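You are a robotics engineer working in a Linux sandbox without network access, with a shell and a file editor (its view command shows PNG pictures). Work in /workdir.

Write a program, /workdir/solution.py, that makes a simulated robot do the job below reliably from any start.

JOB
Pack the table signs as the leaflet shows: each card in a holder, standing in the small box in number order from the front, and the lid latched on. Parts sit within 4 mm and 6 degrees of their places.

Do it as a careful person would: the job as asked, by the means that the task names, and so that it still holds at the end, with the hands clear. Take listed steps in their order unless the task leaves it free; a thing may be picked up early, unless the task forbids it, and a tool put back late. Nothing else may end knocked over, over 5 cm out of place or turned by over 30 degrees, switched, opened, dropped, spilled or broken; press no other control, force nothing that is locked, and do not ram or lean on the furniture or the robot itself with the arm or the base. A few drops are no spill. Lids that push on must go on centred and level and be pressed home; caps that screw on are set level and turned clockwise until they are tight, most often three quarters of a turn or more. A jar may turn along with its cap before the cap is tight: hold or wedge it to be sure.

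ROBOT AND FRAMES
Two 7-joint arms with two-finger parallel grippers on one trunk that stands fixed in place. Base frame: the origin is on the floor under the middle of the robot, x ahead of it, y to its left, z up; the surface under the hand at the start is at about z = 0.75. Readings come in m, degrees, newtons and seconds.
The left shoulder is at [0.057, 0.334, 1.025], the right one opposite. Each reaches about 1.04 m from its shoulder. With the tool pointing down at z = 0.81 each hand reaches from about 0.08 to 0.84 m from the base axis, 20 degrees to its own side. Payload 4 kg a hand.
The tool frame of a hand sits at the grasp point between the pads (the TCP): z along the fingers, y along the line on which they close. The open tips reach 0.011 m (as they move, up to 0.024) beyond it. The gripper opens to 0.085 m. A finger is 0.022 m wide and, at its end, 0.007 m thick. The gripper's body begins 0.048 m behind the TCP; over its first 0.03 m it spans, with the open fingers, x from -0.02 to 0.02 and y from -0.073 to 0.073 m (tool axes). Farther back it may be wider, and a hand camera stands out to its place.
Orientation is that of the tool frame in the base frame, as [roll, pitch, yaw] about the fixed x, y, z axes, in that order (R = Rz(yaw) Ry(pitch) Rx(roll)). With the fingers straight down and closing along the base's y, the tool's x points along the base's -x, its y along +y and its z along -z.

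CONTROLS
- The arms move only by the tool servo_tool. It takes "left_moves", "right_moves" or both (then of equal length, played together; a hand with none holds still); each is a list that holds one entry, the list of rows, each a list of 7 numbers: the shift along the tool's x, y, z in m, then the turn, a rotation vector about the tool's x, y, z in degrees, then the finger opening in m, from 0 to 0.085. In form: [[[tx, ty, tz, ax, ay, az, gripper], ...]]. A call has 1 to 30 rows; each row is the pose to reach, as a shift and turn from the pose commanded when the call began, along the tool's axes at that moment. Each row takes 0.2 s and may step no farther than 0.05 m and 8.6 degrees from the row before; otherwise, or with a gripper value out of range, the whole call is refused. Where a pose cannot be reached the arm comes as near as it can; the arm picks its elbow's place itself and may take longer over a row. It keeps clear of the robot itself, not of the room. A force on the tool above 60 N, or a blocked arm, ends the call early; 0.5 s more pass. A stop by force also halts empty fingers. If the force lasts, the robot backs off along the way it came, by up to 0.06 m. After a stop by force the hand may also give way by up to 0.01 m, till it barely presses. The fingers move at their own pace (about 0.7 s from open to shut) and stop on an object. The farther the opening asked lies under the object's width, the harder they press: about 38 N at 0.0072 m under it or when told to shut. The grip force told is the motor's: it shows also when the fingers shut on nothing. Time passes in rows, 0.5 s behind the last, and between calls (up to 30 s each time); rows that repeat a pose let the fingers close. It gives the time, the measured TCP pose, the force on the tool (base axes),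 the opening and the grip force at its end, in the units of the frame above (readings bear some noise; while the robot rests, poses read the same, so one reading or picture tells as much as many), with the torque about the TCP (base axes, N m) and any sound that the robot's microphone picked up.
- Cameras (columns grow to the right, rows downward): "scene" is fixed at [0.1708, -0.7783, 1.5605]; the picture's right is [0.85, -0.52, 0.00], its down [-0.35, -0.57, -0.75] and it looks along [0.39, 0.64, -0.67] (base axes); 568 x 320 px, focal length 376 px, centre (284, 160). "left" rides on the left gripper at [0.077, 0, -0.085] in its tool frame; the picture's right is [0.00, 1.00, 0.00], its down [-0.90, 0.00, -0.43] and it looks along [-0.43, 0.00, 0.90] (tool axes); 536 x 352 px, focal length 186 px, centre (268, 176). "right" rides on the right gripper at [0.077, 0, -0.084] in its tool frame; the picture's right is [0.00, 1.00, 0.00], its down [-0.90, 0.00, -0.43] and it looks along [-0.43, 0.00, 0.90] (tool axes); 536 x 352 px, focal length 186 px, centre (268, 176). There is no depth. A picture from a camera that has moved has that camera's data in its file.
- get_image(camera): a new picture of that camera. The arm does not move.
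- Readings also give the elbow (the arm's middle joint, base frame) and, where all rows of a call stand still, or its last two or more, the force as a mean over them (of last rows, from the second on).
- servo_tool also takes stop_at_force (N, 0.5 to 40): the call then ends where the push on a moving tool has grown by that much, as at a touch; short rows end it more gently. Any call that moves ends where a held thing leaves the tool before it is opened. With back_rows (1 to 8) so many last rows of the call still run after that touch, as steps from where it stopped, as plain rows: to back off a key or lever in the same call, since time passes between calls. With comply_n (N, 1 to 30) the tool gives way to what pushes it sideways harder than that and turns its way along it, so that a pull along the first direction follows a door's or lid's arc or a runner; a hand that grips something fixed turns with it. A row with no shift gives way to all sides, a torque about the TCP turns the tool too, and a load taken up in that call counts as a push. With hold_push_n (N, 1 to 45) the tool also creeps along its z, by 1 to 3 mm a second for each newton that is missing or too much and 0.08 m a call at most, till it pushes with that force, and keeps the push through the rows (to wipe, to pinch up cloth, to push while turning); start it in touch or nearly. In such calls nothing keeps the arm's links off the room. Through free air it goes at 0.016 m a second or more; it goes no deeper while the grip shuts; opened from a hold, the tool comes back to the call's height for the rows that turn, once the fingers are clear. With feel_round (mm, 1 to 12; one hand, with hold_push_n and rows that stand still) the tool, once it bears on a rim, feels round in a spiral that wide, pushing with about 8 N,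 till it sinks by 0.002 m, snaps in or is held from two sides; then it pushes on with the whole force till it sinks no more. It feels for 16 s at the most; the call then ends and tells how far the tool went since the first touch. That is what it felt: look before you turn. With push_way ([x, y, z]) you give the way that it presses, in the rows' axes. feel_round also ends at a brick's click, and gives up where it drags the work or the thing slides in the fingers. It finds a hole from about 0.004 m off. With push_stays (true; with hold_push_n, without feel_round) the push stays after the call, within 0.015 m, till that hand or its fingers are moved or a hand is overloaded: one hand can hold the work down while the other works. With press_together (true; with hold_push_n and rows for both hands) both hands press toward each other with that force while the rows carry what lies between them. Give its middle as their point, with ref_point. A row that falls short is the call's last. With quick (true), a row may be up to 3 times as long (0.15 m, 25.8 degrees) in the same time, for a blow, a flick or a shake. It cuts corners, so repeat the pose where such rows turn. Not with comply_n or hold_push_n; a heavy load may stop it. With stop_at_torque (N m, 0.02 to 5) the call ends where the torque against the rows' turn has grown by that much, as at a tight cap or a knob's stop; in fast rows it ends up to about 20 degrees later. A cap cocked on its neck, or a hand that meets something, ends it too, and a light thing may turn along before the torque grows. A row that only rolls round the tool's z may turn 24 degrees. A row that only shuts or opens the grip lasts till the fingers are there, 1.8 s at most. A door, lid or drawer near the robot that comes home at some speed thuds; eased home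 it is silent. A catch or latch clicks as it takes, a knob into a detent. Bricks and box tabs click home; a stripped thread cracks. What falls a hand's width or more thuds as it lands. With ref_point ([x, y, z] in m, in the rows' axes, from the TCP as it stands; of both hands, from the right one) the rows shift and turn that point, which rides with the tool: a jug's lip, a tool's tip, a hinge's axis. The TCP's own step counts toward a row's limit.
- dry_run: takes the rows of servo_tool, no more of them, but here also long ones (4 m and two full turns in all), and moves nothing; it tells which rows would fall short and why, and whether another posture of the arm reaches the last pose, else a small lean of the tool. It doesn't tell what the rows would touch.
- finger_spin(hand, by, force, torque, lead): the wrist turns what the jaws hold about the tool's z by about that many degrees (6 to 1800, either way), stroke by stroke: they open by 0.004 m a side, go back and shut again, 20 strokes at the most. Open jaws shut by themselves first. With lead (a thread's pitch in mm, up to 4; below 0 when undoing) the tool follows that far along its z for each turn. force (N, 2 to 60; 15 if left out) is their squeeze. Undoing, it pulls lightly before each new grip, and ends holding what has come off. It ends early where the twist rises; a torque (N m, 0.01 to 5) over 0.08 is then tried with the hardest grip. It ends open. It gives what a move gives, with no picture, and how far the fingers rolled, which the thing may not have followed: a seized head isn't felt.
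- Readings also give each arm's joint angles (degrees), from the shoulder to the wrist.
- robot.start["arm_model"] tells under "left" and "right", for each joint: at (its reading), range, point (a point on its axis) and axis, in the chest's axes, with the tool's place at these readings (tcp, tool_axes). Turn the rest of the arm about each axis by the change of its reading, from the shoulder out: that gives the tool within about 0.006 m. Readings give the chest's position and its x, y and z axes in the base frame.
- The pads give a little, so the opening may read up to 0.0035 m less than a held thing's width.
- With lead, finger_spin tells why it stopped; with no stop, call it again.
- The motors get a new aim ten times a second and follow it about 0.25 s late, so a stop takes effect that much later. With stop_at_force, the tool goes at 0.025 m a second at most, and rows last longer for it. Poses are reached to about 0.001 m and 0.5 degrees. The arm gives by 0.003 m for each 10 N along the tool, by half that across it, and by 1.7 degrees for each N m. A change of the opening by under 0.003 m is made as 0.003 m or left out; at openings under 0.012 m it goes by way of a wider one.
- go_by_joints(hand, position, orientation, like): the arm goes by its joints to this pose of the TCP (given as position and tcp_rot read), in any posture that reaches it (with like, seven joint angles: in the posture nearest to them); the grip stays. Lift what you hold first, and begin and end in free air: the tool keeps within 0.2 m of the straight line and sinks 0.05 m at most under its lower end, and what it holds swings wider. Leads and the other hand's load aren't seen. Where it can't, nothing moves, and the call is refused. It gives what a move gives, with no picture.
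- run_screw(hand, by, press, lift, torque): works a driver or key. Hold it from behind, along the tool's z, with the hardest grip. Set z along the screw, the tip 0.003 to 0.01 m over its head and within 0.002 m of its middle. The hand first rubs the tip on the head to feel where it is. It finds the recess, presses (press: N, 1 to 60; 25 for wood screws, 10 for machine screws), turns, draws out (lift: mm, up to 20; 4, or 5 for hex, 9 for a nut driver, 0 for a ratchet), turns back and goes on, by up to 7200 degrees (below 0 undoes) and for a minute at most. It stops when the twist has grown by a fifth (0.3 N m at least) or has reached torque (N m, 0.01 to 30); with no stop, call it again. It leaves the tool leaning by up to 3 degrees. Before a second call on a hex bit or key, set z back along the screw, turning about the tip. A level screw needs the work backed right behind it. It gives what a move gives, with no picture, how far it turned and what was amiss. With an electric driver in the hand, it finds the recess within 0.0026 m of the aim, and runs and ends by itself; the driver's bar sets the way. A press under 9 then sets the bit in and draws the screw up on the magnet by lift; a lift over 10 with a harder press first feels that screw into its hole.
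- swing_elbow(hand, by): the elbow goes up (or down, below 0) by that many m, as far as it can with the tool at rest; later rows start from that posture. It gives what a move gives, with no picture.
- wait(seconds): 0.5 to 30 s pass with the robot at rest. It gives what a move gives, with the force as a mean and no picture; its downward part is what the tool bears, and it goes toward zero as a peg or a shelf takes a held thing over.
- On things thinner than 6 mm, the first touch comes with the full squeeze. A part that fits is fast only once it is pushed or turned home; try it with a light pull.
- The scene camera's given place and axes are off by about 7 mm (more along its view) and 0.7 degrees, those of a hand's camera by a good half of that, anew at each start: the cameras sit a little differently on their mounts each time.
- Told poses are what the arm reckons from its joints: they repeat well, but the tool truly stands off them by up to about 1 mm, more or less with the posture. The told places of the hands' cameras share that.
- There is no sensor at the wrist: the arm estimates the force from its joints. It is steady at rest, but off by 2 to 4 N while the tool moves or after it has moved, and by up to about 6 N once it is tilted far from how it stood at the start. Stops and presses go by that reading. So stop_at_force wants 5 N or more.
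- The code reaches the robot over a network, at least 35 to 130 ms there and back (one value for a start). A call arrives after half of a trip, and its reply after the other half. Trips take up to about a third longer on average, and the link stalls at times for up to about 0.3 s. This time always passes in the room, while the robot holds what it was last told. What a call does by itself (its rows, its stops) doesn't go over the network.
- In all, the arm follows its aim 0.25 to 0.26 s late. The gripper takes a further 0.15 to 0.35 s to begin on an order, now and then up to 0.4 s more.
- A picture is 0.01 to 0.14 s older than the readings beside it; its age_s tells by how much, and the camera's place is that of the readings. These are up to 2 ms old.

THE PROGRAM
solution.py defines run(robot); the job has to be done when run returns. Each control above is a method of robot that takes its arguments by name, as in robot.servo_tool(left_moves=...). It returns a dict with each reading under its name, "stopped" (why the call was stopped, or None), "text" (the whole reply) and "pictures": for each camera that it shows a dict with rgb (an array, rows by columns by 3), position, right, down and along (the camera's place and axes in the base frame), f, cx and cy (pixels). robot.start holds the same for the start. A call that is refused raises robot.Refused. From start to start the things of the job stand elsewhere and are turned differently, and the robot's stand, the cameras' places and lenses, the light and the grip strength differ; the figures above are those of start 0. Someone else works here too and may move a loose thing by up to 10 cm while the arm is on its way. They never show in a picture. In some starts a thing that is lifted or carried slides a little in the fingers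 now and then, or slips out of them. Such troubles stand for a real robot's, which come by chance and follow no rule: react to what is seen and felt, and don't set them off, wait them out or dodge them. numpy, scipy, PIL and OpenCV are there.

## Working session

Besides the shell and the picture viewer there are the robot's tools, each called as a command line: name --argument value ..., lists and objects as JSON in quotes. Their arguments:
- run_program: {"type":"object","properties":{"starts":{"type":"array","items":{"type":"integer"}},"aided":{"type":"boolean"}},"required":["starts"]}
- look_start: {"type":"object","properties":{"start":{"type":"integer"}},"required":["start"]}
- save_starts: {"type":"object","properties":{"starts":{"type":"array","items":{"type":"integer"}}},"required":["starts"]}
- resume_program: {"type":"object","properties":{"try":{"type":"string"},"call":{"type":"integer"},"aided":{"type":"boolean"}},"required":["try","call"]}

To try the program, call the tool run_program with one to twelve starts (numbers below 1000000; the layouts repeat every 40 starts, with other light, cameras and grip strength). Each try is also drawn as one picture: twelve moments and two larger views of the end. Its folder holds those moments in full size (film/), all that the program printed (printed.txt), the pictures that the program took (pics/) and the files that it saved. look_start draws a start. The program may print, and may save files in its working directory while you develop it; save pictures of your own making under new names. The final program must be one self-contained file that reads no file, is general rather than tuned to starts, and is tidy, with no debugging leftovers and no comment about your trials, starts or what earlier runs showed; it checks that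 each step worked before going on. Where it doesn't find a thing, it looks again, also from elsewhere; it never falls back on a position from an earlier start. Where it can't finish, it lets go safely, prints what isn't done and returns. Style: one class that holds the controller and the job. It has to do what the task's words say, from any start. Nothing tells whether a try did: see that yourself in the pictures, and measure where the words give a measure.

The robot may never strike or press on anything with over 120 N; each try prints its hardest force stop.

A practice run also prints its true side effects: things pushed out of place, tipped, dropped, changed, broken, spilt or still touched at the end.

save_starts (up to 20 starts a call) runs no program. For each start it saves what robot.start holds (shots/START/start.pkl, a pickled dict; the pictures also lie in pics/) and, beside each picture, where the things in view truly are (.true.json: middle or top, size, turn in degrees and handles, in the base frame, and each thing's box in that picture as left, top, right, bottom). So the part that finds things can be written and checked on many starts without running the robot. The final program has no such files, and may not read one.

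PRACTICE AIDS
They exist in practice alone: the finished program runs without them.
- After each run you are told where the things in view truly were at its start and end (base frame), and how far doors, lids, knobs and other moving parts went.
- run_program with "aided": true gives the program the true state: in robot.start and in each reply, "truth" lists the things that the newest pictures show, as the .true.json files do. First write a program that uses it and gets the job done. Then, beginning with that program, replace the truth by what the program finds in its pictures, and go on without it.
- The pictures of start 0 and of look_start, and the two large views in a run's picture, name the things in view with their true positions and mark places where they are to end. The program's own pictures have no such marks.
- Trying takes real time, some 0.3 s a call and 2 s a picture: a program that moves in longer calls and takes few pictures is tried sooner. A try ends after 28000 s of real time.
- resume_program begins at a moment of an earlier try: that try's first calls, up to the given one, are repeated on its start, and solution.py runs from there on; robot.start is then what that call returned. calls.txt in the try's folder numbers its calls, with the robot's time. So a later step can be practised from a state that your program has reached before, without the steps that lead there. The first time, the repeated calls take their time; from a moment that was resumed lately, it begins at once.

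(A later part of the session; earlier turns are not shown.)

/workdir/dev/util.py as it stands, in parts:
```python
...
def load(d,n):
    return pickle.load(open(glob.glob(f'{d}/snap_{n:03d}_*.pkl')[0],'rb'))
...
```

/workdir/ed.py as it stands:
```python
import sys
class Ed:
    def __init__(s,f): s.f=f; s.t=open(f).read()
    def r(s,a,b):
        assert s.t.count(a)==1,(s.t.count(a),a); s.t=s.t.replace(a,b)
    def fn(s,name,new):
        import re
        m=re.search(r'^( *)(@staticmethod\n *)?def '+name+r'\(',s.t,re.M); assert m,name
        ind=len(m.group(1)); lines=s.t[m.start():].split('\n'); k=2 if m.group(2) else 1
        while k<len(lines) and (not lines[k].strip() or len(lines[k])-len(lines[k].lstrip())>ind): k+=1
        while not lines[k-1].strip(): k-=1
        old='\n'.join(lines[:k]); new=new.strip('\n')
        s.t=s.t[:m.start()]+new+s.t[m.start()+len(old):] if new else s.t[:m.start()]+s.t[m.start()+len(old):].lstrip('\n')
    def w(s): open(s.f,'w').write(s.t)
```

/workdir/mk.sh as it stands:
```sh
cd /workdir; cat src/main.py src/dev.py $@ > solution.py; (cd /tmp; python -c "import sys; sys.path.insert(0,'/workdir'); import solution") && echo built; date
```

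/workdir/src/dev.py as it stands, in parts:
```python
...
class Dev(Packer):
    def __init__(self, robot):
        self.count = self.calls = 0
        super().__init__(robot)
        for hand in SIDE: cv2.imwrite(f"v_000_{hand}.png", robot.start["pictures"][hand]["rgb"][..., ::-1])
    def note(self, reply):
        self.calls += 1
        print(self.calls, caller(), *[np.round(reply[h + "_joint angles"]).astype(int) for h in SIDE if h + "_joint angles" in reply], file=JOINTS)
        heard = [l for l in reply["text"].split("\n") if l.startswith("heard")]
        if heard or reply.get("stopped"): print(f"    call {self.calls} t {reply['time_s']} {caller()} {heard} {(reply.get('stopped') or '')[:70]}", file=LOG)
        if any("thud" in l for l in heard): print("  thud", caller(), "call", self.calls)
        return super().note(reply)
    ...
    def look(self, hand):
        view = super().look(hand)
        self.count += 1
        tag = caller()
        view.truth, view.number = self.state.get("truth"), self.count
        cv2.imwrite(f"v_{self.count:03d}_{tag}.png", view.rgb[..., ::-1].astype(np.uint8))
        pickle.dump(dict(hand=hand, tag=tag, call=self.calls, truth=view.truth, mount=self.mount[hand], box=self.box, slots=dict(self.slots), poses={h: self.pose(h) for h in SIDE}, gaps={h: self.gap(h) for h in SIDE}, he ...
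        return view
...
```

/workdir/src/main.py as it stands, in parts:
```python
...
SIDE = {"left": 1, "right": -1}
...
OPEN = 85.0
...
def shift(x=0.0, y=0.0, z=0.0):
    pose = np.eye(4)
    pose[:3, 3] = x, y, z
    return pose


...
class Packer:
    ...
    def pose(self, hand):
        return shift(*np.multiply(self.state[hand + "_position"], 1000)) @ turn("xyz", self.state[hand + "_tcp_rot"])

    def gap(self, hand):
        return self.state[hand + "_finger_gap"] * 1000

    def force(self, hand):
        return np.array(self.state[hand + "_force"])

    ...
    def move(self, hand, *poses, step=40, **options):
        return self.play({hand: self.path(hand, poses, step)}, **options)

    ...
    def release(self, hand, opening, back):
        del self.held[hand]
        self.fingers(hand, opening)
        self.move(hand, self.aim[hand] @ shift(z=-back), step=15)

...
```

```bash
cd /workdir/runs; for s in 035_start89 035_start94 035_start86 034_start40; do echo == $s; cat $s/printed.txt | head -8 | cut -c1-150; grep -v "BOX  " $s/log.txt | head -28 | cut -c1-150 | awk '!/take_holder   HOLDER/' ; done
```

```text
== 035_start89
  MISS fill_bay right [ 4.5  2.4 -7.3 -0.5 -0.1 -0.3] [ 620.5 -209.8  838.8  -10.     0.    97.8] [ -5.  45. -32.  87.  33.  46.  60.] call 28
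  MISS fill_bay right [-6.1  4.2 -5.8 -0.6 -0.5  0.9] [ 630.2 -193.9  836.5  -10.     0.   107.3] [ -7.  47. -34.  84.  35.  48.  68.] call 31
Trouble: the right hand lost what it held.
  (call 48, picture 14)
  MISS fill_bay right [  0.5  -0.2 -19.5  -0.3  -0.4  -0.1] [ 629.6 -191.8  839.1   -9.9    0.   108.5] [-14.  52. -53.  84.  50.  57.  60.] call 74
Trouble: the box is not where it was seen.
  (call 75, picture 24)
  MISS survey right [-0.9  0.7 19.7  0.3  0.4  0.1] [ 626.1 -192.5  925.   -10.2    0.4  108.5] [-15.  50. -56.  79.  46.  64.  63.] call 77
SURVEY call 2 t 14.5 picture 1
  6 bay_filled    HOLDER    pale   q 0.18 step [ 4.   3.2  0.   0.   0.  -0.2] err [-221.2   23.5    3.9] yaw 12.5 tilt 0
    call 32 t 59.7 set_down [] stopped in row 3 (right hand): the force on the tool changed by as muc
    set down [-5.9 -9.9 21.  -1.1  0.4 -0.9]
 12 bay_filled    HOLDER    pale   q 0.12 step [-1.4  4.   0.   0.   0.  -0.3] err [-0.6  4.5 -5. ] yaw 1.1 tilt 20
    call 48 t 80.7 fill_bay [] stopped in row 4 (right hand): the held thing left the tool; the comma
SURVEY call 48 t 80.7 picture 15
 20 bay_filled    HOLDER    pale   q 0.11 step [-1.   4.   0.   0.   0.   0.4] err [-0.4  4.4 -5.4] yaw 1.7 tilt 20
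SURVEY call 75 t 125.2 picture 25
    call 88 t 151.4 fill_bay [] stopped in row 5 (right hand): the held thing left the tool; the comma
SURVEY call 88 t 151.4 picture 29
 34 bay_filled    HOLDER    pale   q 0.26 step [-1.9  3.8  0.   0.   0.  -0.9] err [-1.3  5.8 -3.9] yaw -0.3 tilt 18
SURVEY call 115 t 206.1 picture 38
SURVEY call 117 t 208.4 picture 38
SURVEY call 132 t 242.2 picture 43
== 035_start94
  MISS fill_bay right [-2.8  1.5 -5.5 -0.3 -0.2  0.1] [ 659.6 -114.1  836.4    0.2    0.    93.2] [  5.  61. -40.  55.  36.  74.  55.] call 72
  MISS fill_bay right [-1.8  1.3 -7.7 -0.2 -0.2  0.1] [ 660.3 -115.   834.1    0.2    0.    93.3] [  5.  61. -40.  55.  36.  74.  56.] call 75
Trouble: the holder has been moved.
  (call 105, picture 29)
  MISS fill_bay right [ 3.2 -0.4 -5.3 -0.1  0.3 -0.2] [ 660.5 -121.8  836.     0.1  -17.8   93.1] [-11.  64. -55.  63.  33.  65.  61.] call 132
  MISS fill_bay right [ 4.2 -0.3 -7.2 -0.1  0.3 -0. ] [ 660.6 -122.2  833.5    0.1  -17.8   93.1] [-11.  64. -54.  63.  33.  65.  61.] call 135
Trouble: no holder is to be seen.
  (call 143, picture 41)
SURVEY call 2 t 14.9 picture 1
  6 bay_filled    HOLDER    pale   q 0.16 step [-4.  4.  0.  0.  0. -0.] err [-217.4  -90.8    3.8] yaw 5.1 tilt 0
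    call 30 t 57.9 set_down [] stopped in row 7 (right hand): the force on the tool changed by as muc
    set down [ 0.3 -0.6  0.1 -0.1 -0.1 -0.1]
 12 bay_filled    HOLDER    pale   q 0.57 step [ 0.3 -0.6  0.   0.   0.  -0.4] err [ 1.8 -0.1 -0.3] yaw -0.5 tilt 0
 12 bay_filled    HOLDER    pale   q 0.16 step [ 4.  -2.6  0.   0.   0.   1.5] err [  8.6 120.8  -0.3] yaw 1.4 tilt 0
    call 52 t 85.1 set_down [] stopped in row 7 (right hand): the force on the tool changed by as muc
    set down [ 0.5 -0.5 -5.6 -0.  -0.  -0.1]
 18 bay_filled    HOLDER    pale   q 0.47 step [-4.  -0.2  0.   0.   0.  -0.1] err [-3.1  0.4 -0.2] yaw 0.1 tilt 0
 18 bay_filled    HOLDER    pale   q 0.12 step [ 4.  -3.8  0.   0.   0.  -0.8] err [  5.4 -44.2  -0.2] yaw -0.6 tilt 0
    call 76 t 113.8 set_down [] stopped in row 3 (right hand): the force on the tool changed by as muc
    set down [-2.5 -2.6 23.3 -0.4  0.2 -0.2]
 24 bay_filled    HOLDER    pale   q 0.10 step [ 1.5  4.   0.   0.   0.  -2.2] err [ 0.2  6.7 -4.1] yaw -2.2 tilt 16
    call 95 t 141.8 set_down [] stopped in row 3 (left hand): the force on the tool changed by as much
    set down [-0.2  0.2 18.2  0.   0.  -0.1]
 28 bay_filled    HOLDER    pale   q 0.11 step [ 2.2 -4.   0.   0.   0.   0. ] err [ 1.2 -1.2 -4.2] yaw 0.0 tilt 16
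SURVEY call 105 t 158.4 picture 30
 35 bay_filled    HOLDER    pale   q 0.14 step [ 3.7 -4.   0.   0.   0.   0.1] err [ 2.6 -1.1 -4.3] yaw 0.0 tilt 16
== 035_start86
  MISS grasp right [ 0.   3.1 -4.5 -0.3  0.1 -0.1] [784.8 -12.8 816.7 -24.   -0.  116. ] [ 13.  66. -31.  48.  35.  48.  77.] call 89
  MISS take_holder right [-0.1 -3.4  5.   0.4 -0.1 -0. ] [785.7 -12.3 837.1 -24.3  -0.  116.1] [ 13.  65. -31.  48.  35.  50.  77.] call 91
Trouble: no holder is to be seen.
  (call 106, picture 30)
Trouble: no holder is to be seen.
  (call 119, picture 36)
Trouble: no holder is to be seen.
  (call 132, picture 42)
SURVEY call 2 t 15.6 picture 1
  6 bay_filled    HOLDER    pale   q 0.14 step [ 4.   3.9  0.   0.   0.  -0.3] err [-218.2   -8.5    4. ] yaw -5.5 tilt 0
    call 30 t 57.7 set_down [] stopped in row 7 (right hand): the force on the tool changed by as muc
    set down [ 0.1 -0.4  0.2 -0.1 -0.1 -0.1]
 12 bay_filled    HOLDER    pale   q 0.58 step [ 0.6 -0.7  0.   0.   0.   0.2] err [ 0.6 -0.5 -0.3] yaw 0.1 tilt 0
 12 bay_filled    HOLDER    pale   q 0.17 step [ 4.  -2.3  0.   0.   0.   0.2] err [  4.5 120.9  -0.3] yaw 0.2 tilt 0
    call 52 t 86.0 set_down [] stopped in row 7 (right hand): the force on the tool changed by as muc
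    set down [-0.8 -0.2  1.1  0.   0.  -0.2]
 18 bay_filled    HOLDER    pale   q 0.46 step [-4.   0.2  0.   0.   0.   0.6] err [-3.6 -0.1 -0.2] yaw 0.5 tilt 0
 18 bay_filled    HOLDER    pale   q 0.12 step [ 4.  -4.   0.   0.   0.  -0.4] err [  4.6 -45.3  -0.2] yaw -0.5 tilt 0
    call 74 t 113.2 set_down [] stopped in row 7 (right hand): the force on the tool changed by as muc
    set down [ 0.3 -0.4  0.6 -0.1  0.  -0. ]
 24 bay_filled    HOLDER    pale   q 0.34 step [-0.   0.2  0.   0.   0.  -0.2] err [ 0.2  0.4 -0.3] yaw -0.2 tilt 0
 24 bay_filled    HOLDER    pale   q 0.03 step [-4. -3.  0.  0.  0. -0.] err [-3.9 38.1 -0.3] yaw -0.1 tilt 0
    call 99 t 144.6 set_down [] stopped in row 4 (right hand): the force on the tool changed by as muc
    set down [ 0.3 -0.5 10.9  0.  -0.  -0.2]
 30 bay_filled    HOLDER    pale   q 0.16 step [ 0.3 -3.4  0.   0.   0.   0.4] err [ 0.3 -7.2 -4.2] yaw 0.2 tilt 15
SURVEY call 106 t 151.6 picture 31
 36 bay_filled    HOLDER    pale   q 0.14 step [ 0.  -4.   0.   0.   0.  -0.6] err [-0.2 -7.8 -3.9] yaw -0.8 tilt 15
SURVEY call 119 t 176.2 picture 37
== 034_start40
Trouble: the right hand lost what it held.
  (call 25, picture 8)
Trouble: the holder is not where it was seen.
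  (call 64, picture 23)
Trouble: the blue card is not where it was seen.
  (call 208, picture 71)
Trouble: the left hand lost what it held.
  (call 226, picture 77)
SURVEY call 2 t 15.0 picture 1
  4 bay_filled    HOLDER    pale   q 0.13 step [-4.   4.   0.   0.   0.  -0.3] err [-221.9  -11.2    3.1] yaw 4.8 tilt 0
    call 25 t 47.6 fill_bay [] stopped in row 1 (right hand): the held thing left the tool; the comma
SURVEY call 25 t 47.6 picture 9
 12 bay_filled    HOLDER    pale   q 0.47 step [ 0.4 -0.6  0.   0.   0.  -0. ] err [-0.6  0.1 -0.8] yaw 0.0 tilt 0
 14 bay_filled    HOLDER    pale   q 0.12 step [ 4.  -3.8  0.   0.   0.  -0.1] err [  2.9 120.1  -0.8] yaw -0.0 tilt 0
    call 52 t 88.2 set_down [] stopped in row 6 (right hand): the force on the tool changed by as muc
    set down [-0.2 -0.4  1.4 -0.2 -0.1 -0.1]
 20 bay_filled    HOLDER    pale   q 0.56 step [-0.3 -0.1  0.   0.   0.  -0.1] err [-0.6  0.5 -1.1] yaw 0.0 tilt 0
 22 bay_filled    HOLDER    pale   q 0.10 step [-4.  -3.3  0.   0.   0.   0.1] err [ -4.5 -43.7  -0.8] yaw 0.2 tilt 0
SURVEY call 64 t 99.3 picture 24
 27 bay_filled    HOLDER    pale   q 0.10 step [-4.  -3.2  0.   0.   0.   0.4] err [ -4.7 -43.5  -0.4] yaw 0.4 tilt 0
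    call 88 t 136.9 set_down [] stopped in row 6 (right hand): the force on the tool changed by as muc
    set down [-0.  -0.4  0.2 -0.  -0.1  0.1]
 33 bay_filled    HOLDER    pale   q 0.42 step [ 0.5 -1.   0.   0.   0.   0.1] err [-1.2  0.9 -0.8] yaw 0.1 tilt 0
 35 bay_filled    HOLDER    pale   q -0.01 step [-4.  -4.   0.   0.   0.   1.9] err [-3.7 37.8 -0.8] yaw 1.9 tilt 0
    call 114 t 166.8 set_down [] stopped in row 6 (right hand): the force on the tool changed by as muc
    set down [-0.   0.1  3.3 -0.  -0.1  0.1]
 41 bay_filled    HOLDER    pale   q 0.40 step [0.3 0.4 0.  0.  0.  0.1] err [-1.3  0.1 -0.8] yaw 0.2 tilt 0
```

```bash
cd /workdir/runs; sed -n 70,77p 035_start82/calls.txt | cut -c1-160; grep -n "set down\|set_down" 035_start81/log.txt | tail -4 | cut -c1-120; grep -n "put_lid_on\|lid_seated" 035_start81/log.txt | head -12 | cut -c1-170; cat ../dev/x7.py | head -60
```

```text
70 109.5 s get_image
71 111.3 s servo_tool
72 111.4 s get_image
73 112.5 s servo_tool
74 113.8 s servo_tool
75 115.0 s servo_tool
76 116.0 s servo_tool
77 117.2 s servo_tool
35:    call 97 t 143.9 set_down [] stopped in row 7 (right hand): the force on the tool changed by as muc
36:    set down [-0.6 -0.9 -0.4  0.2 -0.  -0.2]
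91:    call 265 t 442.7 set_down [] stopped in row 5 (right hand): the force on the tool changed by as muc
92:    set down [-0.  -0.6 11.4 -0.1  0.1  0. ]
84: 73 lid_seated    BOX       pale   q 0.71 step [ 0.  -0.1  0.2  0.   0.  -0. ] err [ 0.5 -0.4  0.2] yaw -0.3 tilt 0
85: 73 lid_seated    LID       pale   q 0.37 step [ -3.4   3.5 -10.   -5.   -0.7   1. ] err [287.1   0.9  68.3] yaw -6.2 tilt 0
87: 75 put_lid_on    BOX       pale   q 0.62 step [-0.1 -0.1  0.8  0.   0.   0. ] err [0.9 2.3 0.8] yaw -0.2 tilt 0
88: 75 put_lid_on    LID       pale   q 0.59 step [ 0.8  0.5  0.3  0.  -0.6 -1. ] err [ 0.2  1.2 -0.6] yaw -1.2 tilt 0
89: 76 put_lid_on    BOX       pale   q 0.60 step [ 0.   0.1 -0.1  0.   0.   0. ] err [ 0.7  1.8 -0.1] yaw -0.1 tilt 0
90: 76 put_lid_on    LID       pale   q 0.58 step [-4.3 -0.1  0.1 -0.  -0.3 -0.3] err [-3.6  1.2  0.2] yaw -1.5 tilt 1
93: 78 lid_seated    BOX       pale   q 0.42 step [-0.3 -0.1  0.6  0.   0.   0.1] err [ 0.7 -0.8  0.6] yaw -0.1 tilt 0
94: 78 lid_seated    LID       pale   q 0.48 step [ 6.3 -0.6 10.   0.1  2.2  1.4] err [ 0.1  0.3 -0.4] yaw 0.2 tilt 2
97: 85 lid_seated    BOX       pale   q 0.43 step [ 0.1 -0.   0.   0.   0.  -0. ] err [ 0.6 -0.5  0. ] yaw -0.3 tilt 0
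98: 85 lid_seated    LID       pale   q 0.48 step [ 6.1 -0.5 10.   0.   2.2  1.3] err [ 0.3  0.4 -1. ] yaw -0.0 tilt 2
101: 95 lid_seated    BOX       pale   q 0.44 step [ 0.1  0.  -0.2  0.   0.   0. ] err [ 0.2 -0.2 -0.2] yaw -0.2 tilt 0
102: 95 lid_seated    LID       pale   q 0.49 step [ 6.2 -0.5  9.7  0.   2.1  1.3] err [ 0.6  0.7 -1.5] yaw 0.1 tilt 2

class X(Packer):
    def note(self, reply):
        self.told = {k: 9 for k in self.truth}
        return super().note(reply)
    def flat(self, name, header):
        t = next(t for k, t in self.truth.items() if name in k)
        yaw = t["yaw"] + 90
        if np.cos(np.radians(yaw - header)) < 0: yaw += 180
        return frame(t["centre"][0] * 1000, t["centre"][1] * 1000, 750, yaw + 180)
    def stroke(self, hand, card, press, opening, goals, force):
        self.travel(hand, shift(z=60) @ card @ press, opening=opening)
        self.move(hand, shift(z=8) @ card @ press, step=20)
        self.move(hand, shift(z=-12) @ card @ press, step=4, stop_at_force=6)
        print("touch", self.pose(hand)[2, 3], self.gap(hand))
        self.play({hand: [self.aim[hand]] * 3}, loaded=True, hold_push_n=force)
        self.aim[hand] = self.pose(hand)
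        held = inv(self.aim[hand]) @ card
        self.move(hand, *[g @ inv(held) for g in goals], step=14, loaded=True, hold_push_n=force)
        z, f = self.pose(hand)[2, 3], self.state[hand + "_force"]
        self.aim[hand] = self.pose(hand)
        self.move(hand, shift(z=20) @ self.aim[hand], step=15)
        self.travel(hand, shift(*goals[-1][:2, 3], 900) @ tool(0, 20), opening=85)
        self.look(hand, "flat")
        new = self.flat("green table", yaw_of(goals[-1]) + 180)
        print(opening, force, "asked", goals[-1][:2, 3], round(yaw_of(goals[-1])), "got", new[:2, 3], round(yaw_of(new)), "z", round(z, 1), f)
        return new
    def run(self):
        hand, name, XE = "left", "green table", 345
        self.home(hand)
        self.travel(hand, shift(500, 50, 950) @ tool(0, 20), opening=85)
        self.look(hand, "flat")
        card = self.flat(name, -90)
        card = self.stroke(hand, card, shift(10) @ tool(-90) @ shift(z=-24), 0, [frame(560, 30, 750, yaw_of(card))], 10)
        card = self.stroke(hand, card, tool() @ shift(z=-11), 85, [frame(440, 50, 750, yaw_of(card) - 25)], 12)
        card = self.stroke(hand, card, shift(0, -15) @ tool(-90) @ shift(z=-24), 0, [frame(XE + 40, 125, 750, yaw_of(card))], 10)
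        card = self.stroke(hand, card, shift(0, -15) @ tool(-90) @ shift(z=-24), 0, [frame(XE + 16, 125, 750, yaw_of(card))], 10)
        delta = yaw_of(card)
        card = card @ shift(35, 0, 1) @ turn("z", -90) @ turn("x", 90)
        grip = pinch(42, delta + 52, -46)
        g = card @ grip
        print("tool z", g[:3, 2], "stretch", np.linalg.norm(self.stretch(hand, g)), "tip", g @ (0, 0, 24, 1))
        upright = shift(520, 230, 940) @ tool(-90, 55)
        self.move(hand, upright, opening=24)
        self.move(hand, shift(-20, 40, 150) @ g @ shift(z=-50), g @ shift(z=-50))
        print(np.round(self.state[hand + "_joint angles"]), self.state[hand + "_elbow"])
        self.look(hand, "edgenear")
        print(self.move(hand, g, step=10, stop_at_force=8), (inv(g) @ self.pose(hand))[:3, 3], np.round(self.state[hand + "_joint angles"]))
        self.look(hand, "edgenear")
        self.fingers(hand, 0)
        print("gap", self.gap(hand), self.state[hand + "_force"])
        self.held[hand] = name, inv(self.pose(hand)) @ card
        self.move(hand, shift(z=20) @ g, shift(0, 30, 150) @ g, upright, step=30)
        self.look(hand, "own")
        print(np.round(self.state[hand + "_joint angles"]), self.state[hand + "_elbow"], self.truth["green table card"])
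        lean = delta + 52
        total = lean + 35
        spot = frame(520, 60, 930, -90) @ shift(z=35) @ turn("y", lean - total / 2) @ shift(z=-35)
        self.move(hand, spot @ grip, step=30)
        print(attitude(self.aim[hand]), np.round(self.state[hand + "_joint angles"]))
```

```bash
cd /workdir; cat > rs.py <<'E'
"""rs.py RUN CALL: writes src/r.py with what the program knew at that call."""
import sys, glob, pickle
run, call = sys.argv[1], int(sys.argv[2])
ds = [pickle.load(open(f, 'rb')) for f in sorted(glob.glob(f'runs/{run}/v_*.pkl'))]
mount = {d['hand']: d['mount'].round(6).tolist() for d in ds}
d = ([d for d in ds if d['call'] <= call] or ds[:1])[-1]
L = lambda m: {k: v.round(6).tolist() for k, v in m.items()}
open('src/r.py', 'w').write(f"\nRESUME = dict(call={call}, mount={mount}, box={None if d['box'] is None else d['box'].round(6).tolist()}, slots={L(d['slots'])}, held={L(d['held'])})\n")
print(d['tag'], d['call'], list(d['slots']), list(d['held']))
E
python - <<'E'
from ed import Ed
e=Ed('src/dev.py')
e.r('''        super().__init__(robot)
        for hand in SIDE: cv2''','''        if "RESUME" in globals():
            global calibrate
            calibrate = lambda hand: np.array(RESUME["mount"][hand])
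            robot.start["pictures"] = {h: {"rgb": h} for h in SIDE}
            super().__init__(robot)
            self.calls = RESUME["call"]
            self.box = np.array(RESUME["box"])
            self.slots = {k: np.array(v) for k, v in RESUME["slots"].items()}
            self.held = {k: np.array(v) for k, v in RESUME["held"].items() if 0.6 < self.gap(k) < 17}
            self.opening = {h: 0 if h in self.held else min(OPEN, max(0, self.gap(h))) for h in SIDE}
            return
        super().__init__(robot)
        for hand in SIDE: cv2''')
e.r("    d = Dev(robot)","    d = globals().get('X', Dev)(robot)")
e.w()
E
cat > src/x1.py <<'E'
class X(Dev):
    def run(self):
        hand = "right"
        start = self.pose(hand)
        self.move(hand, shift(z=4) @ start)
        down = (inv(self.aim[hand]) @ (0, 0, -1, 0))[:3]
        r = self.note(self.robot.servo_tool(right_moves=[[[0, 0, 0, 0, 0, 0, 0]] * 3], hold_push_n=8, feel_round=6, push_way=down.tolist()))
        print(r["text"][:900])
        print((self.pose(hand) - start)[:3, 3], self.force(hand))
        self.aim[hand] = self.pose(hand)
        self.release(hand, self.gap(hand) + 9, 30)
        self.look(hand)
        print([(t["name"], t["centre"], t["tilt"]) for t in self.state["truth"] if "holder" in t["name"] or "box" in t["name"] or "lid" in t["name"]])
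E
python rs.py 035_start82 74; sh mk.sh src/r.py src/x1.py
```

```text
fill_bay 72 ['blue', 'red'] ['right']
built
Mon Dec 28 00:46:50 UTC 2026
```

resume_program --try "035_start82" --call 74 --aided true

```text
start 82: the program crashed; ended at 122 s after 5 calls; force stops 0; side effects: none; picture: runs/036_start82/film.png
truly, at the start (base frame, m): small clear box middle [0.561, -0.097, 0.797], turned -107.0 degrees; lid with the black handle middle [0.553, -0.414, 0.769], turned -50.0 degrees; acrylic sign holder middle [0.447, 0.132, 0.781], turned -84.0 degrees; red table card middle [0.511, 0.315, 0.791], turned 5.0 degrees; acrylic sign holder middle [0.53, 0.139, 0.781], turned -89.0 degrees; yellow table card middle [0.516, 0.256, 0.791], turned 5.0 degrees; acrylic sign holder middle [0.606, 0.132, 0.781], turned -86.0 degrees; green table card middle [0.508, 0.345, 0.791], turned 5.0 degrees; acrylic sign holder middle [0.752, 0.117, 0.781], turned -86.0 degrees; blue table card middle [0.514, 0.282, 0.791], turned 5.0 degrees; right latch of the small box middle [0.528, -0.205, 0.81], turned to 158.0 degrees (shut 0.0, open 158.0); left latch of the small box middle [0.595, 0.012, 0.81], turned to 158.0 degrees (shut 0.0, open 158.0); card rack middle [0.513, 0.299, 0.76], turned 5.0 degrees; table sign leaflet middle [0.805, -0.305, 0.895], turned -92.0 degrees; marker pack middle [0.515, 0.435, 0.759], turned -3.0 degrees
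truly, at the end (base frame, m): small clear box middle [0.561, -0.097, 0.797], turned -107.0 degrees; lid with the black handle middle [0.553, -0.414, 0.769], turned -50.0 degrees; acrylic sign holder middle [0.541, -0.093, 0.785], turned -107.0 degrees; red table card middle [0.511, 0.315, 0.791], turned 5.0 degrees; acrylic sign holder middle [0.62, -0.115, 0.785], turned -107.0 degrees; yellow table card middle [0.516, 0.256, 0.791], turned 5.0 degrees; acrylic sign holder middle [0.502, -0.08, 0.785], turned -107.0 degrees; green table card middle [0.508, 0.345, 0.791], turned 5.0 degrees; acrylic sign holder middle [0.752, 0.117, 0.781], turned -86.0 degrees; blue table card middle [0.514, 0.282, 0.791], turned 5.0 degrees; right latch of the small box middle [0.528, -0.206, 0.81], turned to 157.8 degrees (shut 0.0, open 158.0); left latch of the small box middle [0.595, 0.011, 0.81], turned to 157.8 degrees (shut 0.0, open 158.0); marker pack middle [0.515, 0.435, 0.759], turned -3.0 degrees; table sign leaflet middle [0.805, -0.305, 0.895], turned -92.0 degrees; card rack middle [0.513, 0.299, 0.76], turned 5.0 degrees; brown kit box left front ear middle [0.467, 0.591, 0.751], turned to -0.0 degrees (shut 90.0, open 0.0)
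truly, parts that move: right latch of the small box turns from 0 (shut) to 158 (open) degrees: 158 at the start, 157.8 to 158 on the way, 157.8 at the end; left latch of the small box turns from 0 (shut) to 158 (open) degrees: 158 at the start, 157.8 to 158 on the way, 157.8 at the end; brown kit box left front ear turns from 90 (shut) to 0 (open) degrees: -0 at the start, -0 to -0 on the way, -0 at the end; brown kit box inner wall turns from 90 (shut) to 0 (open) degrees: -0 at the start, -0 to -0 on the way, -0 at the end; brown kit box wall top turns from 90 (shut) to 0 (open) degrees: -0 at the start, -0 to -0 on the way, -0 at the end
time_s: 119.9
left_position: [0.42, 0.43, 1.0497]
left_tcp_rot: [-179.8, -10.0, -30.1]
left_force: [1.4, 0.2, 0.5]
left_mean force: [0.94, 0.12, 0.21]
left_wrist_torque: [-0.02, 0.63, 0.21]
left_finger_gap: 0.0853
left_grip_force: 0.1
left_joint angles: [-12.2, 4.7, 11.0, 101.9, -9.5, 67.6, 56.3]
left_elbow: [0.094, 0.343, 1.4439]
right_position: [0.5412, -0.0927, 0.8187]
right_tcp_rot: [-180.0, 0.1, 72.8]
right_force: [2.0, 2.0, 2.5]
right_mean force: [1.04, -0.31, 6.73]
right_wrist_torque: [-0.15, 0.13, -0.11]
right_finger_gap: 0.0073
right_grip_force: 24.0
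right_joint angles: [6.8, 49.8, -35.3, 84.0, 32.0, 56.6, 22.4]
right_elbow: [0.378, -0.2988, 1.2989]
right joints allow a turn about the tool's z of: [260.0, -170.0]
the right tool went since the first touch: [0.0022, -0.0028, -0.009]
chest position: [-0.0, 0.0001, 1.0247]
chest axes: [[1.0, 0.0, 0.0], [0.0, 1.0, 0.0], [0.0, 0.0, 1.
[ 2.4 -4.2 -9.3] [2.  2.  2.5]
Traceback (most recent call last):
  File "solution.py", line 923, in run
    try: d.run()
         ~~~~~^^
  File "solution.py", line 940, in run
    print([(t["name"], t["centre"], t["tilt"]) for t in self.state["truth"] if "holder" in t["name"] or "box" in t["name"] or "lid" in t["name"]])
                                    ~^^^^^^^^
KeyError: 'tilt'
```

```bash
cd /workdir; cat > src/x1.py <<'E'
class X(Dev):
    def run(self):
        hand = "right"
        start = self.pose(hand)
        self.move(hand, shift(z=4) @ start)
        down = (inv(self.aim[hand]) @ (0, 0, -1, 0))[:3]
        t0 = self.state["time_s"]
        r = self.note(self.robot.servo_tool(right_moves=[[[0, 0, 0, 0, 0, 0, 0]] * 3], hold_push_n=8, feel_round=6, push_way=down.tolist()))
        print(r["stopped"], [l for l in r["text"].split("\n") if "touch" in l], r["time_s"] - t0, [k for k in r if "touch" in k])
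        print(inv(self.box)[:3, :3] @ (self.pose(hand) - start)[:3, 3], self.force(hand))
        self.aim[hand] = self.pose(hand)
        self.release(hand, self.gap(hand) + 9, 30)
        self.look(hand)
        print([(t["name"][:9], (inv(self.box) @ np.r_[np.multiply(t["centre"], 1000), 1])[:3], t.get("tilt")) for t in self.state["truth"] if t["name"][:3] in ("acr", "sma", "lid")])
E
python rs.py 035_start81 265; sh mk.sh src/r.py src/x1.py
```

```text
put_lid_on 263 ['blue', 'red', 'yellow', 'green'] ['right']
built
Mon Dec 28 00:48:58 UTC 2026
```

resume_program --try "035_start81" --call 265 --aided true

```text
start 81: the program ran to its end; ended at 452 s after 5 calls; force stops 0; side effects: none; picture: runs/037_start81/film.png
truly, at the start (base frame, m): small clear box middle [0.675, -0.17, 0.797], turned -94.0 degrees; lid with the black handle middle [0.662, -0.463, 0.769], turned 3.0 degrees; acrylic sign holder middle [0.552, 0.058, 0.781], turned -83.0 degrees; red table card middle [0.621, 0.24, 0.791], turned 7.0 degrees; acrylic sign holder middle [0.623, 0.065, 0.781], turned -93.0 degrees; yellow table card middle [0.629, 0.18, 0.791], turned 7.0 degrees; acrylic sign holder middle [0.698, 0.048, 0.781], turned -97.0 degrees; green table card middle [0.617, 0.27, 0.791], turned 7.0 degrees; acrylic sign holder middle [0.846, -0.012, 0.781], turned -95.0 degrees; blue table card middle [0.626, 0.206, 0.791], turned 7.0 degrees; right latch of the small box middle [0.667, -0.284, 0.81], turned to 158.0 degrees (shut 0.0, open 158.0); left latch of the small box middle [0.683, -0.057, 0.81], turned to 158.0 degrees (shut 0.0, open 158.0); card rack middle [0.623, 0.223, 0.76], turned 7.0 degrees; table sign leaflet middle [0.892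, -0.366, 0.895], turned -88.0 degrees
truly, at the end (base frame, m): small clear box middle [0.676, -0.173, 0.797], turned -94.0 degrees; lid with the black handle middle [0.677, -0.172, 0.85], turned 87.0 degrees; acrylic sign holder middle [0.656, -0.171, 0.785], turned -94.0 degrees; red table card middle [0.614, -0.167, 0.793], turned -95.0 degrees; acrylic sign holder middle [0.615, -0.168, 0.785], turned -95.0 degrees; yellow table card middle [0.655, -0.171, 0.793], turned -94.0 degrees; acrylic sign holder middle [0.737, -0.177, 0.785], turned -95.0 degrees; green table card middle [0.696, -0.175, 0.793], turned -95.0 degrees; acrylic sign holder middle [0.696, -0.175, 0.785], turned -95.0 degrees; blue table card middle [0.738, -0.177, 0.793], turned -95.0 degrees; right latch of the small box middle [0.667, -0.294, 0.83], turned to 66.2 degrees (shut 0.0, open 158.0); left latch of the small box middle [0.685, -0.051, 0.83], turned to 66.9 degrees (shut 0.0, open 158.0); table sign leaflet middle [0.892, -0.366, 0.895], turned -88.0 degrees; brown kit box left front ear middle [0.567, 0.491, 0.751], turned to -0.0 degrees (shut 90.0, open 0.0); marker pack middle [0.615, 0.335, 0.759], turned -3.0 degrees; brown kit box left side middle [0.567, 0.613, 0.751], turned to 0.0 degrees (shut 90.0, open 0.0)
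truly, parts that move: right latch of the small box turns from 0 (shut) to 158 (open) degrees: 158 at the start, 66.2 to 158 on the way, 66.2 at the end; left latch of the small box turns from 0 (shut) to 158 (open) degrees: 158 at the start, 66.8 to 158 on the way, 66.9 at the end; brown kit box left front ear turns from 90 (shut) to 0 (open) degrees: -0 at the start, -0 to -0 on the way, -0 at the end; brown kit box left side turns from 90 (shut) to 0 (open) degrees: 0 at the start, 0 to 0 on the way, 0 at the end; brown kit box inner wall turns from 90 (shut) to 0 (open) degrees: -0 at the start, -0 to -0 on the way, -0 at the end; brown kit box wall top turns from 90 (shut) to 0 (open) degrees: -0 at the start, -0 to -0 on the way, -0 at the end
stopped in row 3 (right hand): it sank and bears again, or is held from two sides; the commanded pose is now the measured one ['the right tool went since the first touch: [-0.0017, -0.0048, -0.0107]'] 5.899999999999977 ['the right tool went since the first touch']
[ -1.3  -4.5 -11.2] [-1.  -4.2  1.2]
[('small cle', array([-0.9, -2.3, 46.2]), 0), ('lid with ', array([ 0. , -1.2, 99.2]), 0), ('acrylic s', array([-21. ,  -1.7,  34.2]), 0), ('acrylic s', array([-62.1,  -1.7,  34.2]), 0), ('acrylic s', array([60.2, -1.8, 34.2]), 0), ('acrylic s', array([19.2, -2.8, 34.2]), 0)]
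t 451.8 calls 270 pictures 1
```

```bash
cd /workdir; python rs.py 035_start82 52; sh mk.sh src/r.py src/x1.py
```

```text
fill_bay 50 ['blue'] ['right']
built
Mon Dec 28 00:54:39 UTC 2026
```

resume_program --try "035_start82" --call 52 --aided true

```text
start 82: the program ran to its end; ended at 108 s after 6 calls; force stops 0; side effects: none; picture: runs/038_start82/film.png
truly, at the start (base frame, m): small clear box middle [0.561, -0.097, 0.797], turned -107.0 degrees; lid with the black handle middle [0.553, -0.414, 0.769], turned -50.0 degrees; acrylic sign holder middle [0.447, 0.132, 0.781], turned -84.0 degrees; red table card middle [0.511, 0.315, 0.791], turned 5.0 degrees; acrylic sign holder middle [0.53, 0.139, 0.781], turned -89.0 degrees; yellow table card middle [0.516, 0.256, 0.791], turned 5.0 degrees; acrylic sign holder middle [0.606, 0.132, 0.781], turned -86.0 degrees; green table card middle [0.508, 0.345, 0.791], turned 5.0 degrees; acrylic sign holder middle [0.752, 0.117, 0.781], turned -86.0 degrees; blue table card middle [0.514, 0.282, 0.791], turned 5.0 degrees; right latch of the small box middle [0.528, -0.205, 0.81], turned to 158.0 degrees (shut 0.0, open 158.0); left latch of the small box middle [0.595, 0.012, 0.81], turned to 158.0 degrees (shut 0.0, open 158.0); card rack middle [0.513, 0.299, 0.76], turned 5.0 degrees; table sign leaflet middle [0.805, -0.305, 0.895], turned -92.0 degrees; marker pack middle [0.515, 0.435, 0.759], turned -3.0 degrees
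truly, at the end (base frame, m): small clear box middle [0.566, -0.098, 0.797], turned -105.0 degrees; lid with the black handle middle [0.553, -0.414, 0.769], turned -50.0 degrees; acrylic sign holder middle [0.447, 0.132, 0.781], turned -84.0 degrees; red table card middle [0.511, 0.315, 0.791], turned 5.0 degrees; acrylic sign holder middle [0.626, -0.114, 0.785], turned -105.0 degrees; yellow table card middle [0.516, 0.256, 0.791], turned 5.0 degrees; acrylic sign holder middle [0.507, -0.084, 0.785], turned -105.0 degrees; green table card middle [0.508, 0.345, 0.791], turned 5.0 degrees; acrylic sign holder middle [0.752, 0.117, 0.781], turned -86.0 degrees; blue table card middle [0.514, 0.282, 0.791], turned 5.0 degrees; right latch of the small box middle [0.537, -0.208, 0.81], turned to 157.7 degrees (shut 0.0, open 158.0); left latch of the small box middle [0.596, 0.012, 0.81], turned to 157.7 degrees (shut 0.0, open 158.0); marker pack middle [0.515, 0.435, 0.759], turned -3.0 degrees; card rack middle [0.513, 0.299, 0.76], turned 5.0 degrees; table sign leaflet middle [0.805, -0.305, 0.895], turned -92.0 degrees; brown kit box left front ear middle [0.467, 0.591, 0.751], turned to -0.0 degrees (shut 90.0, open 0.0)
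truly, parts that move: right latch of the small box turns from 0 (shut) to 158 (open) degrees: 158 at the start, 157.7 to 158 on the way, 157.7 at the end; left latch of the small box turns from 0 (shut) to 158 (open) degrees: 158 at the start, 157.7 to 158 on the way, 157.7 at the end; brown kit box left front ear turns from 90 (shut) to 0 (open) degrees: -0 at the start, -0 to -0 on the way, -0 at the end; brown kit box inner wall turns from 90 (shut) to 0 (open) degrees: -0 at the start, -0 to -0 on the way, -0 at the end; brown kit box wall top turns from 90 (shut) to 0 (open) degrees: -0 at the start, -0 to -0 on the way, -0 at the end
None ['the right tool went since the first touch: [0.0052, -0.0039, -0.001]'] 17.39999999999999 ['the right tool went since the first touch']
[ 6.  -2.3 -1. ] [0.4 6.9 5.1]
  MISS release right [-5.   1.6  3.6  0.1 -0.1  0.1] [520.6 -96.  854.1   9.6  -9.1  74.5] [ -6.  50. -45.  85.  23.  58.  35.] call 57
[('small cle', array([ 5.2,  0.5, 47.1]), 0), ('lid with ', array([  86.3, -305.2,   19.1]), 0), ('acrylic s', array([-176.5,  184.9,   31.1]), 0), ('acrylic s', array([67.2,  2.9, 35.1]), 0), ('acrylic s', array([-55.3,  -3.6,  35.1]), 0), ('acrylic s', array([119.2, 260.9,  31.1]), 0)]
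t 108.3 calls 58 pictures 1
```

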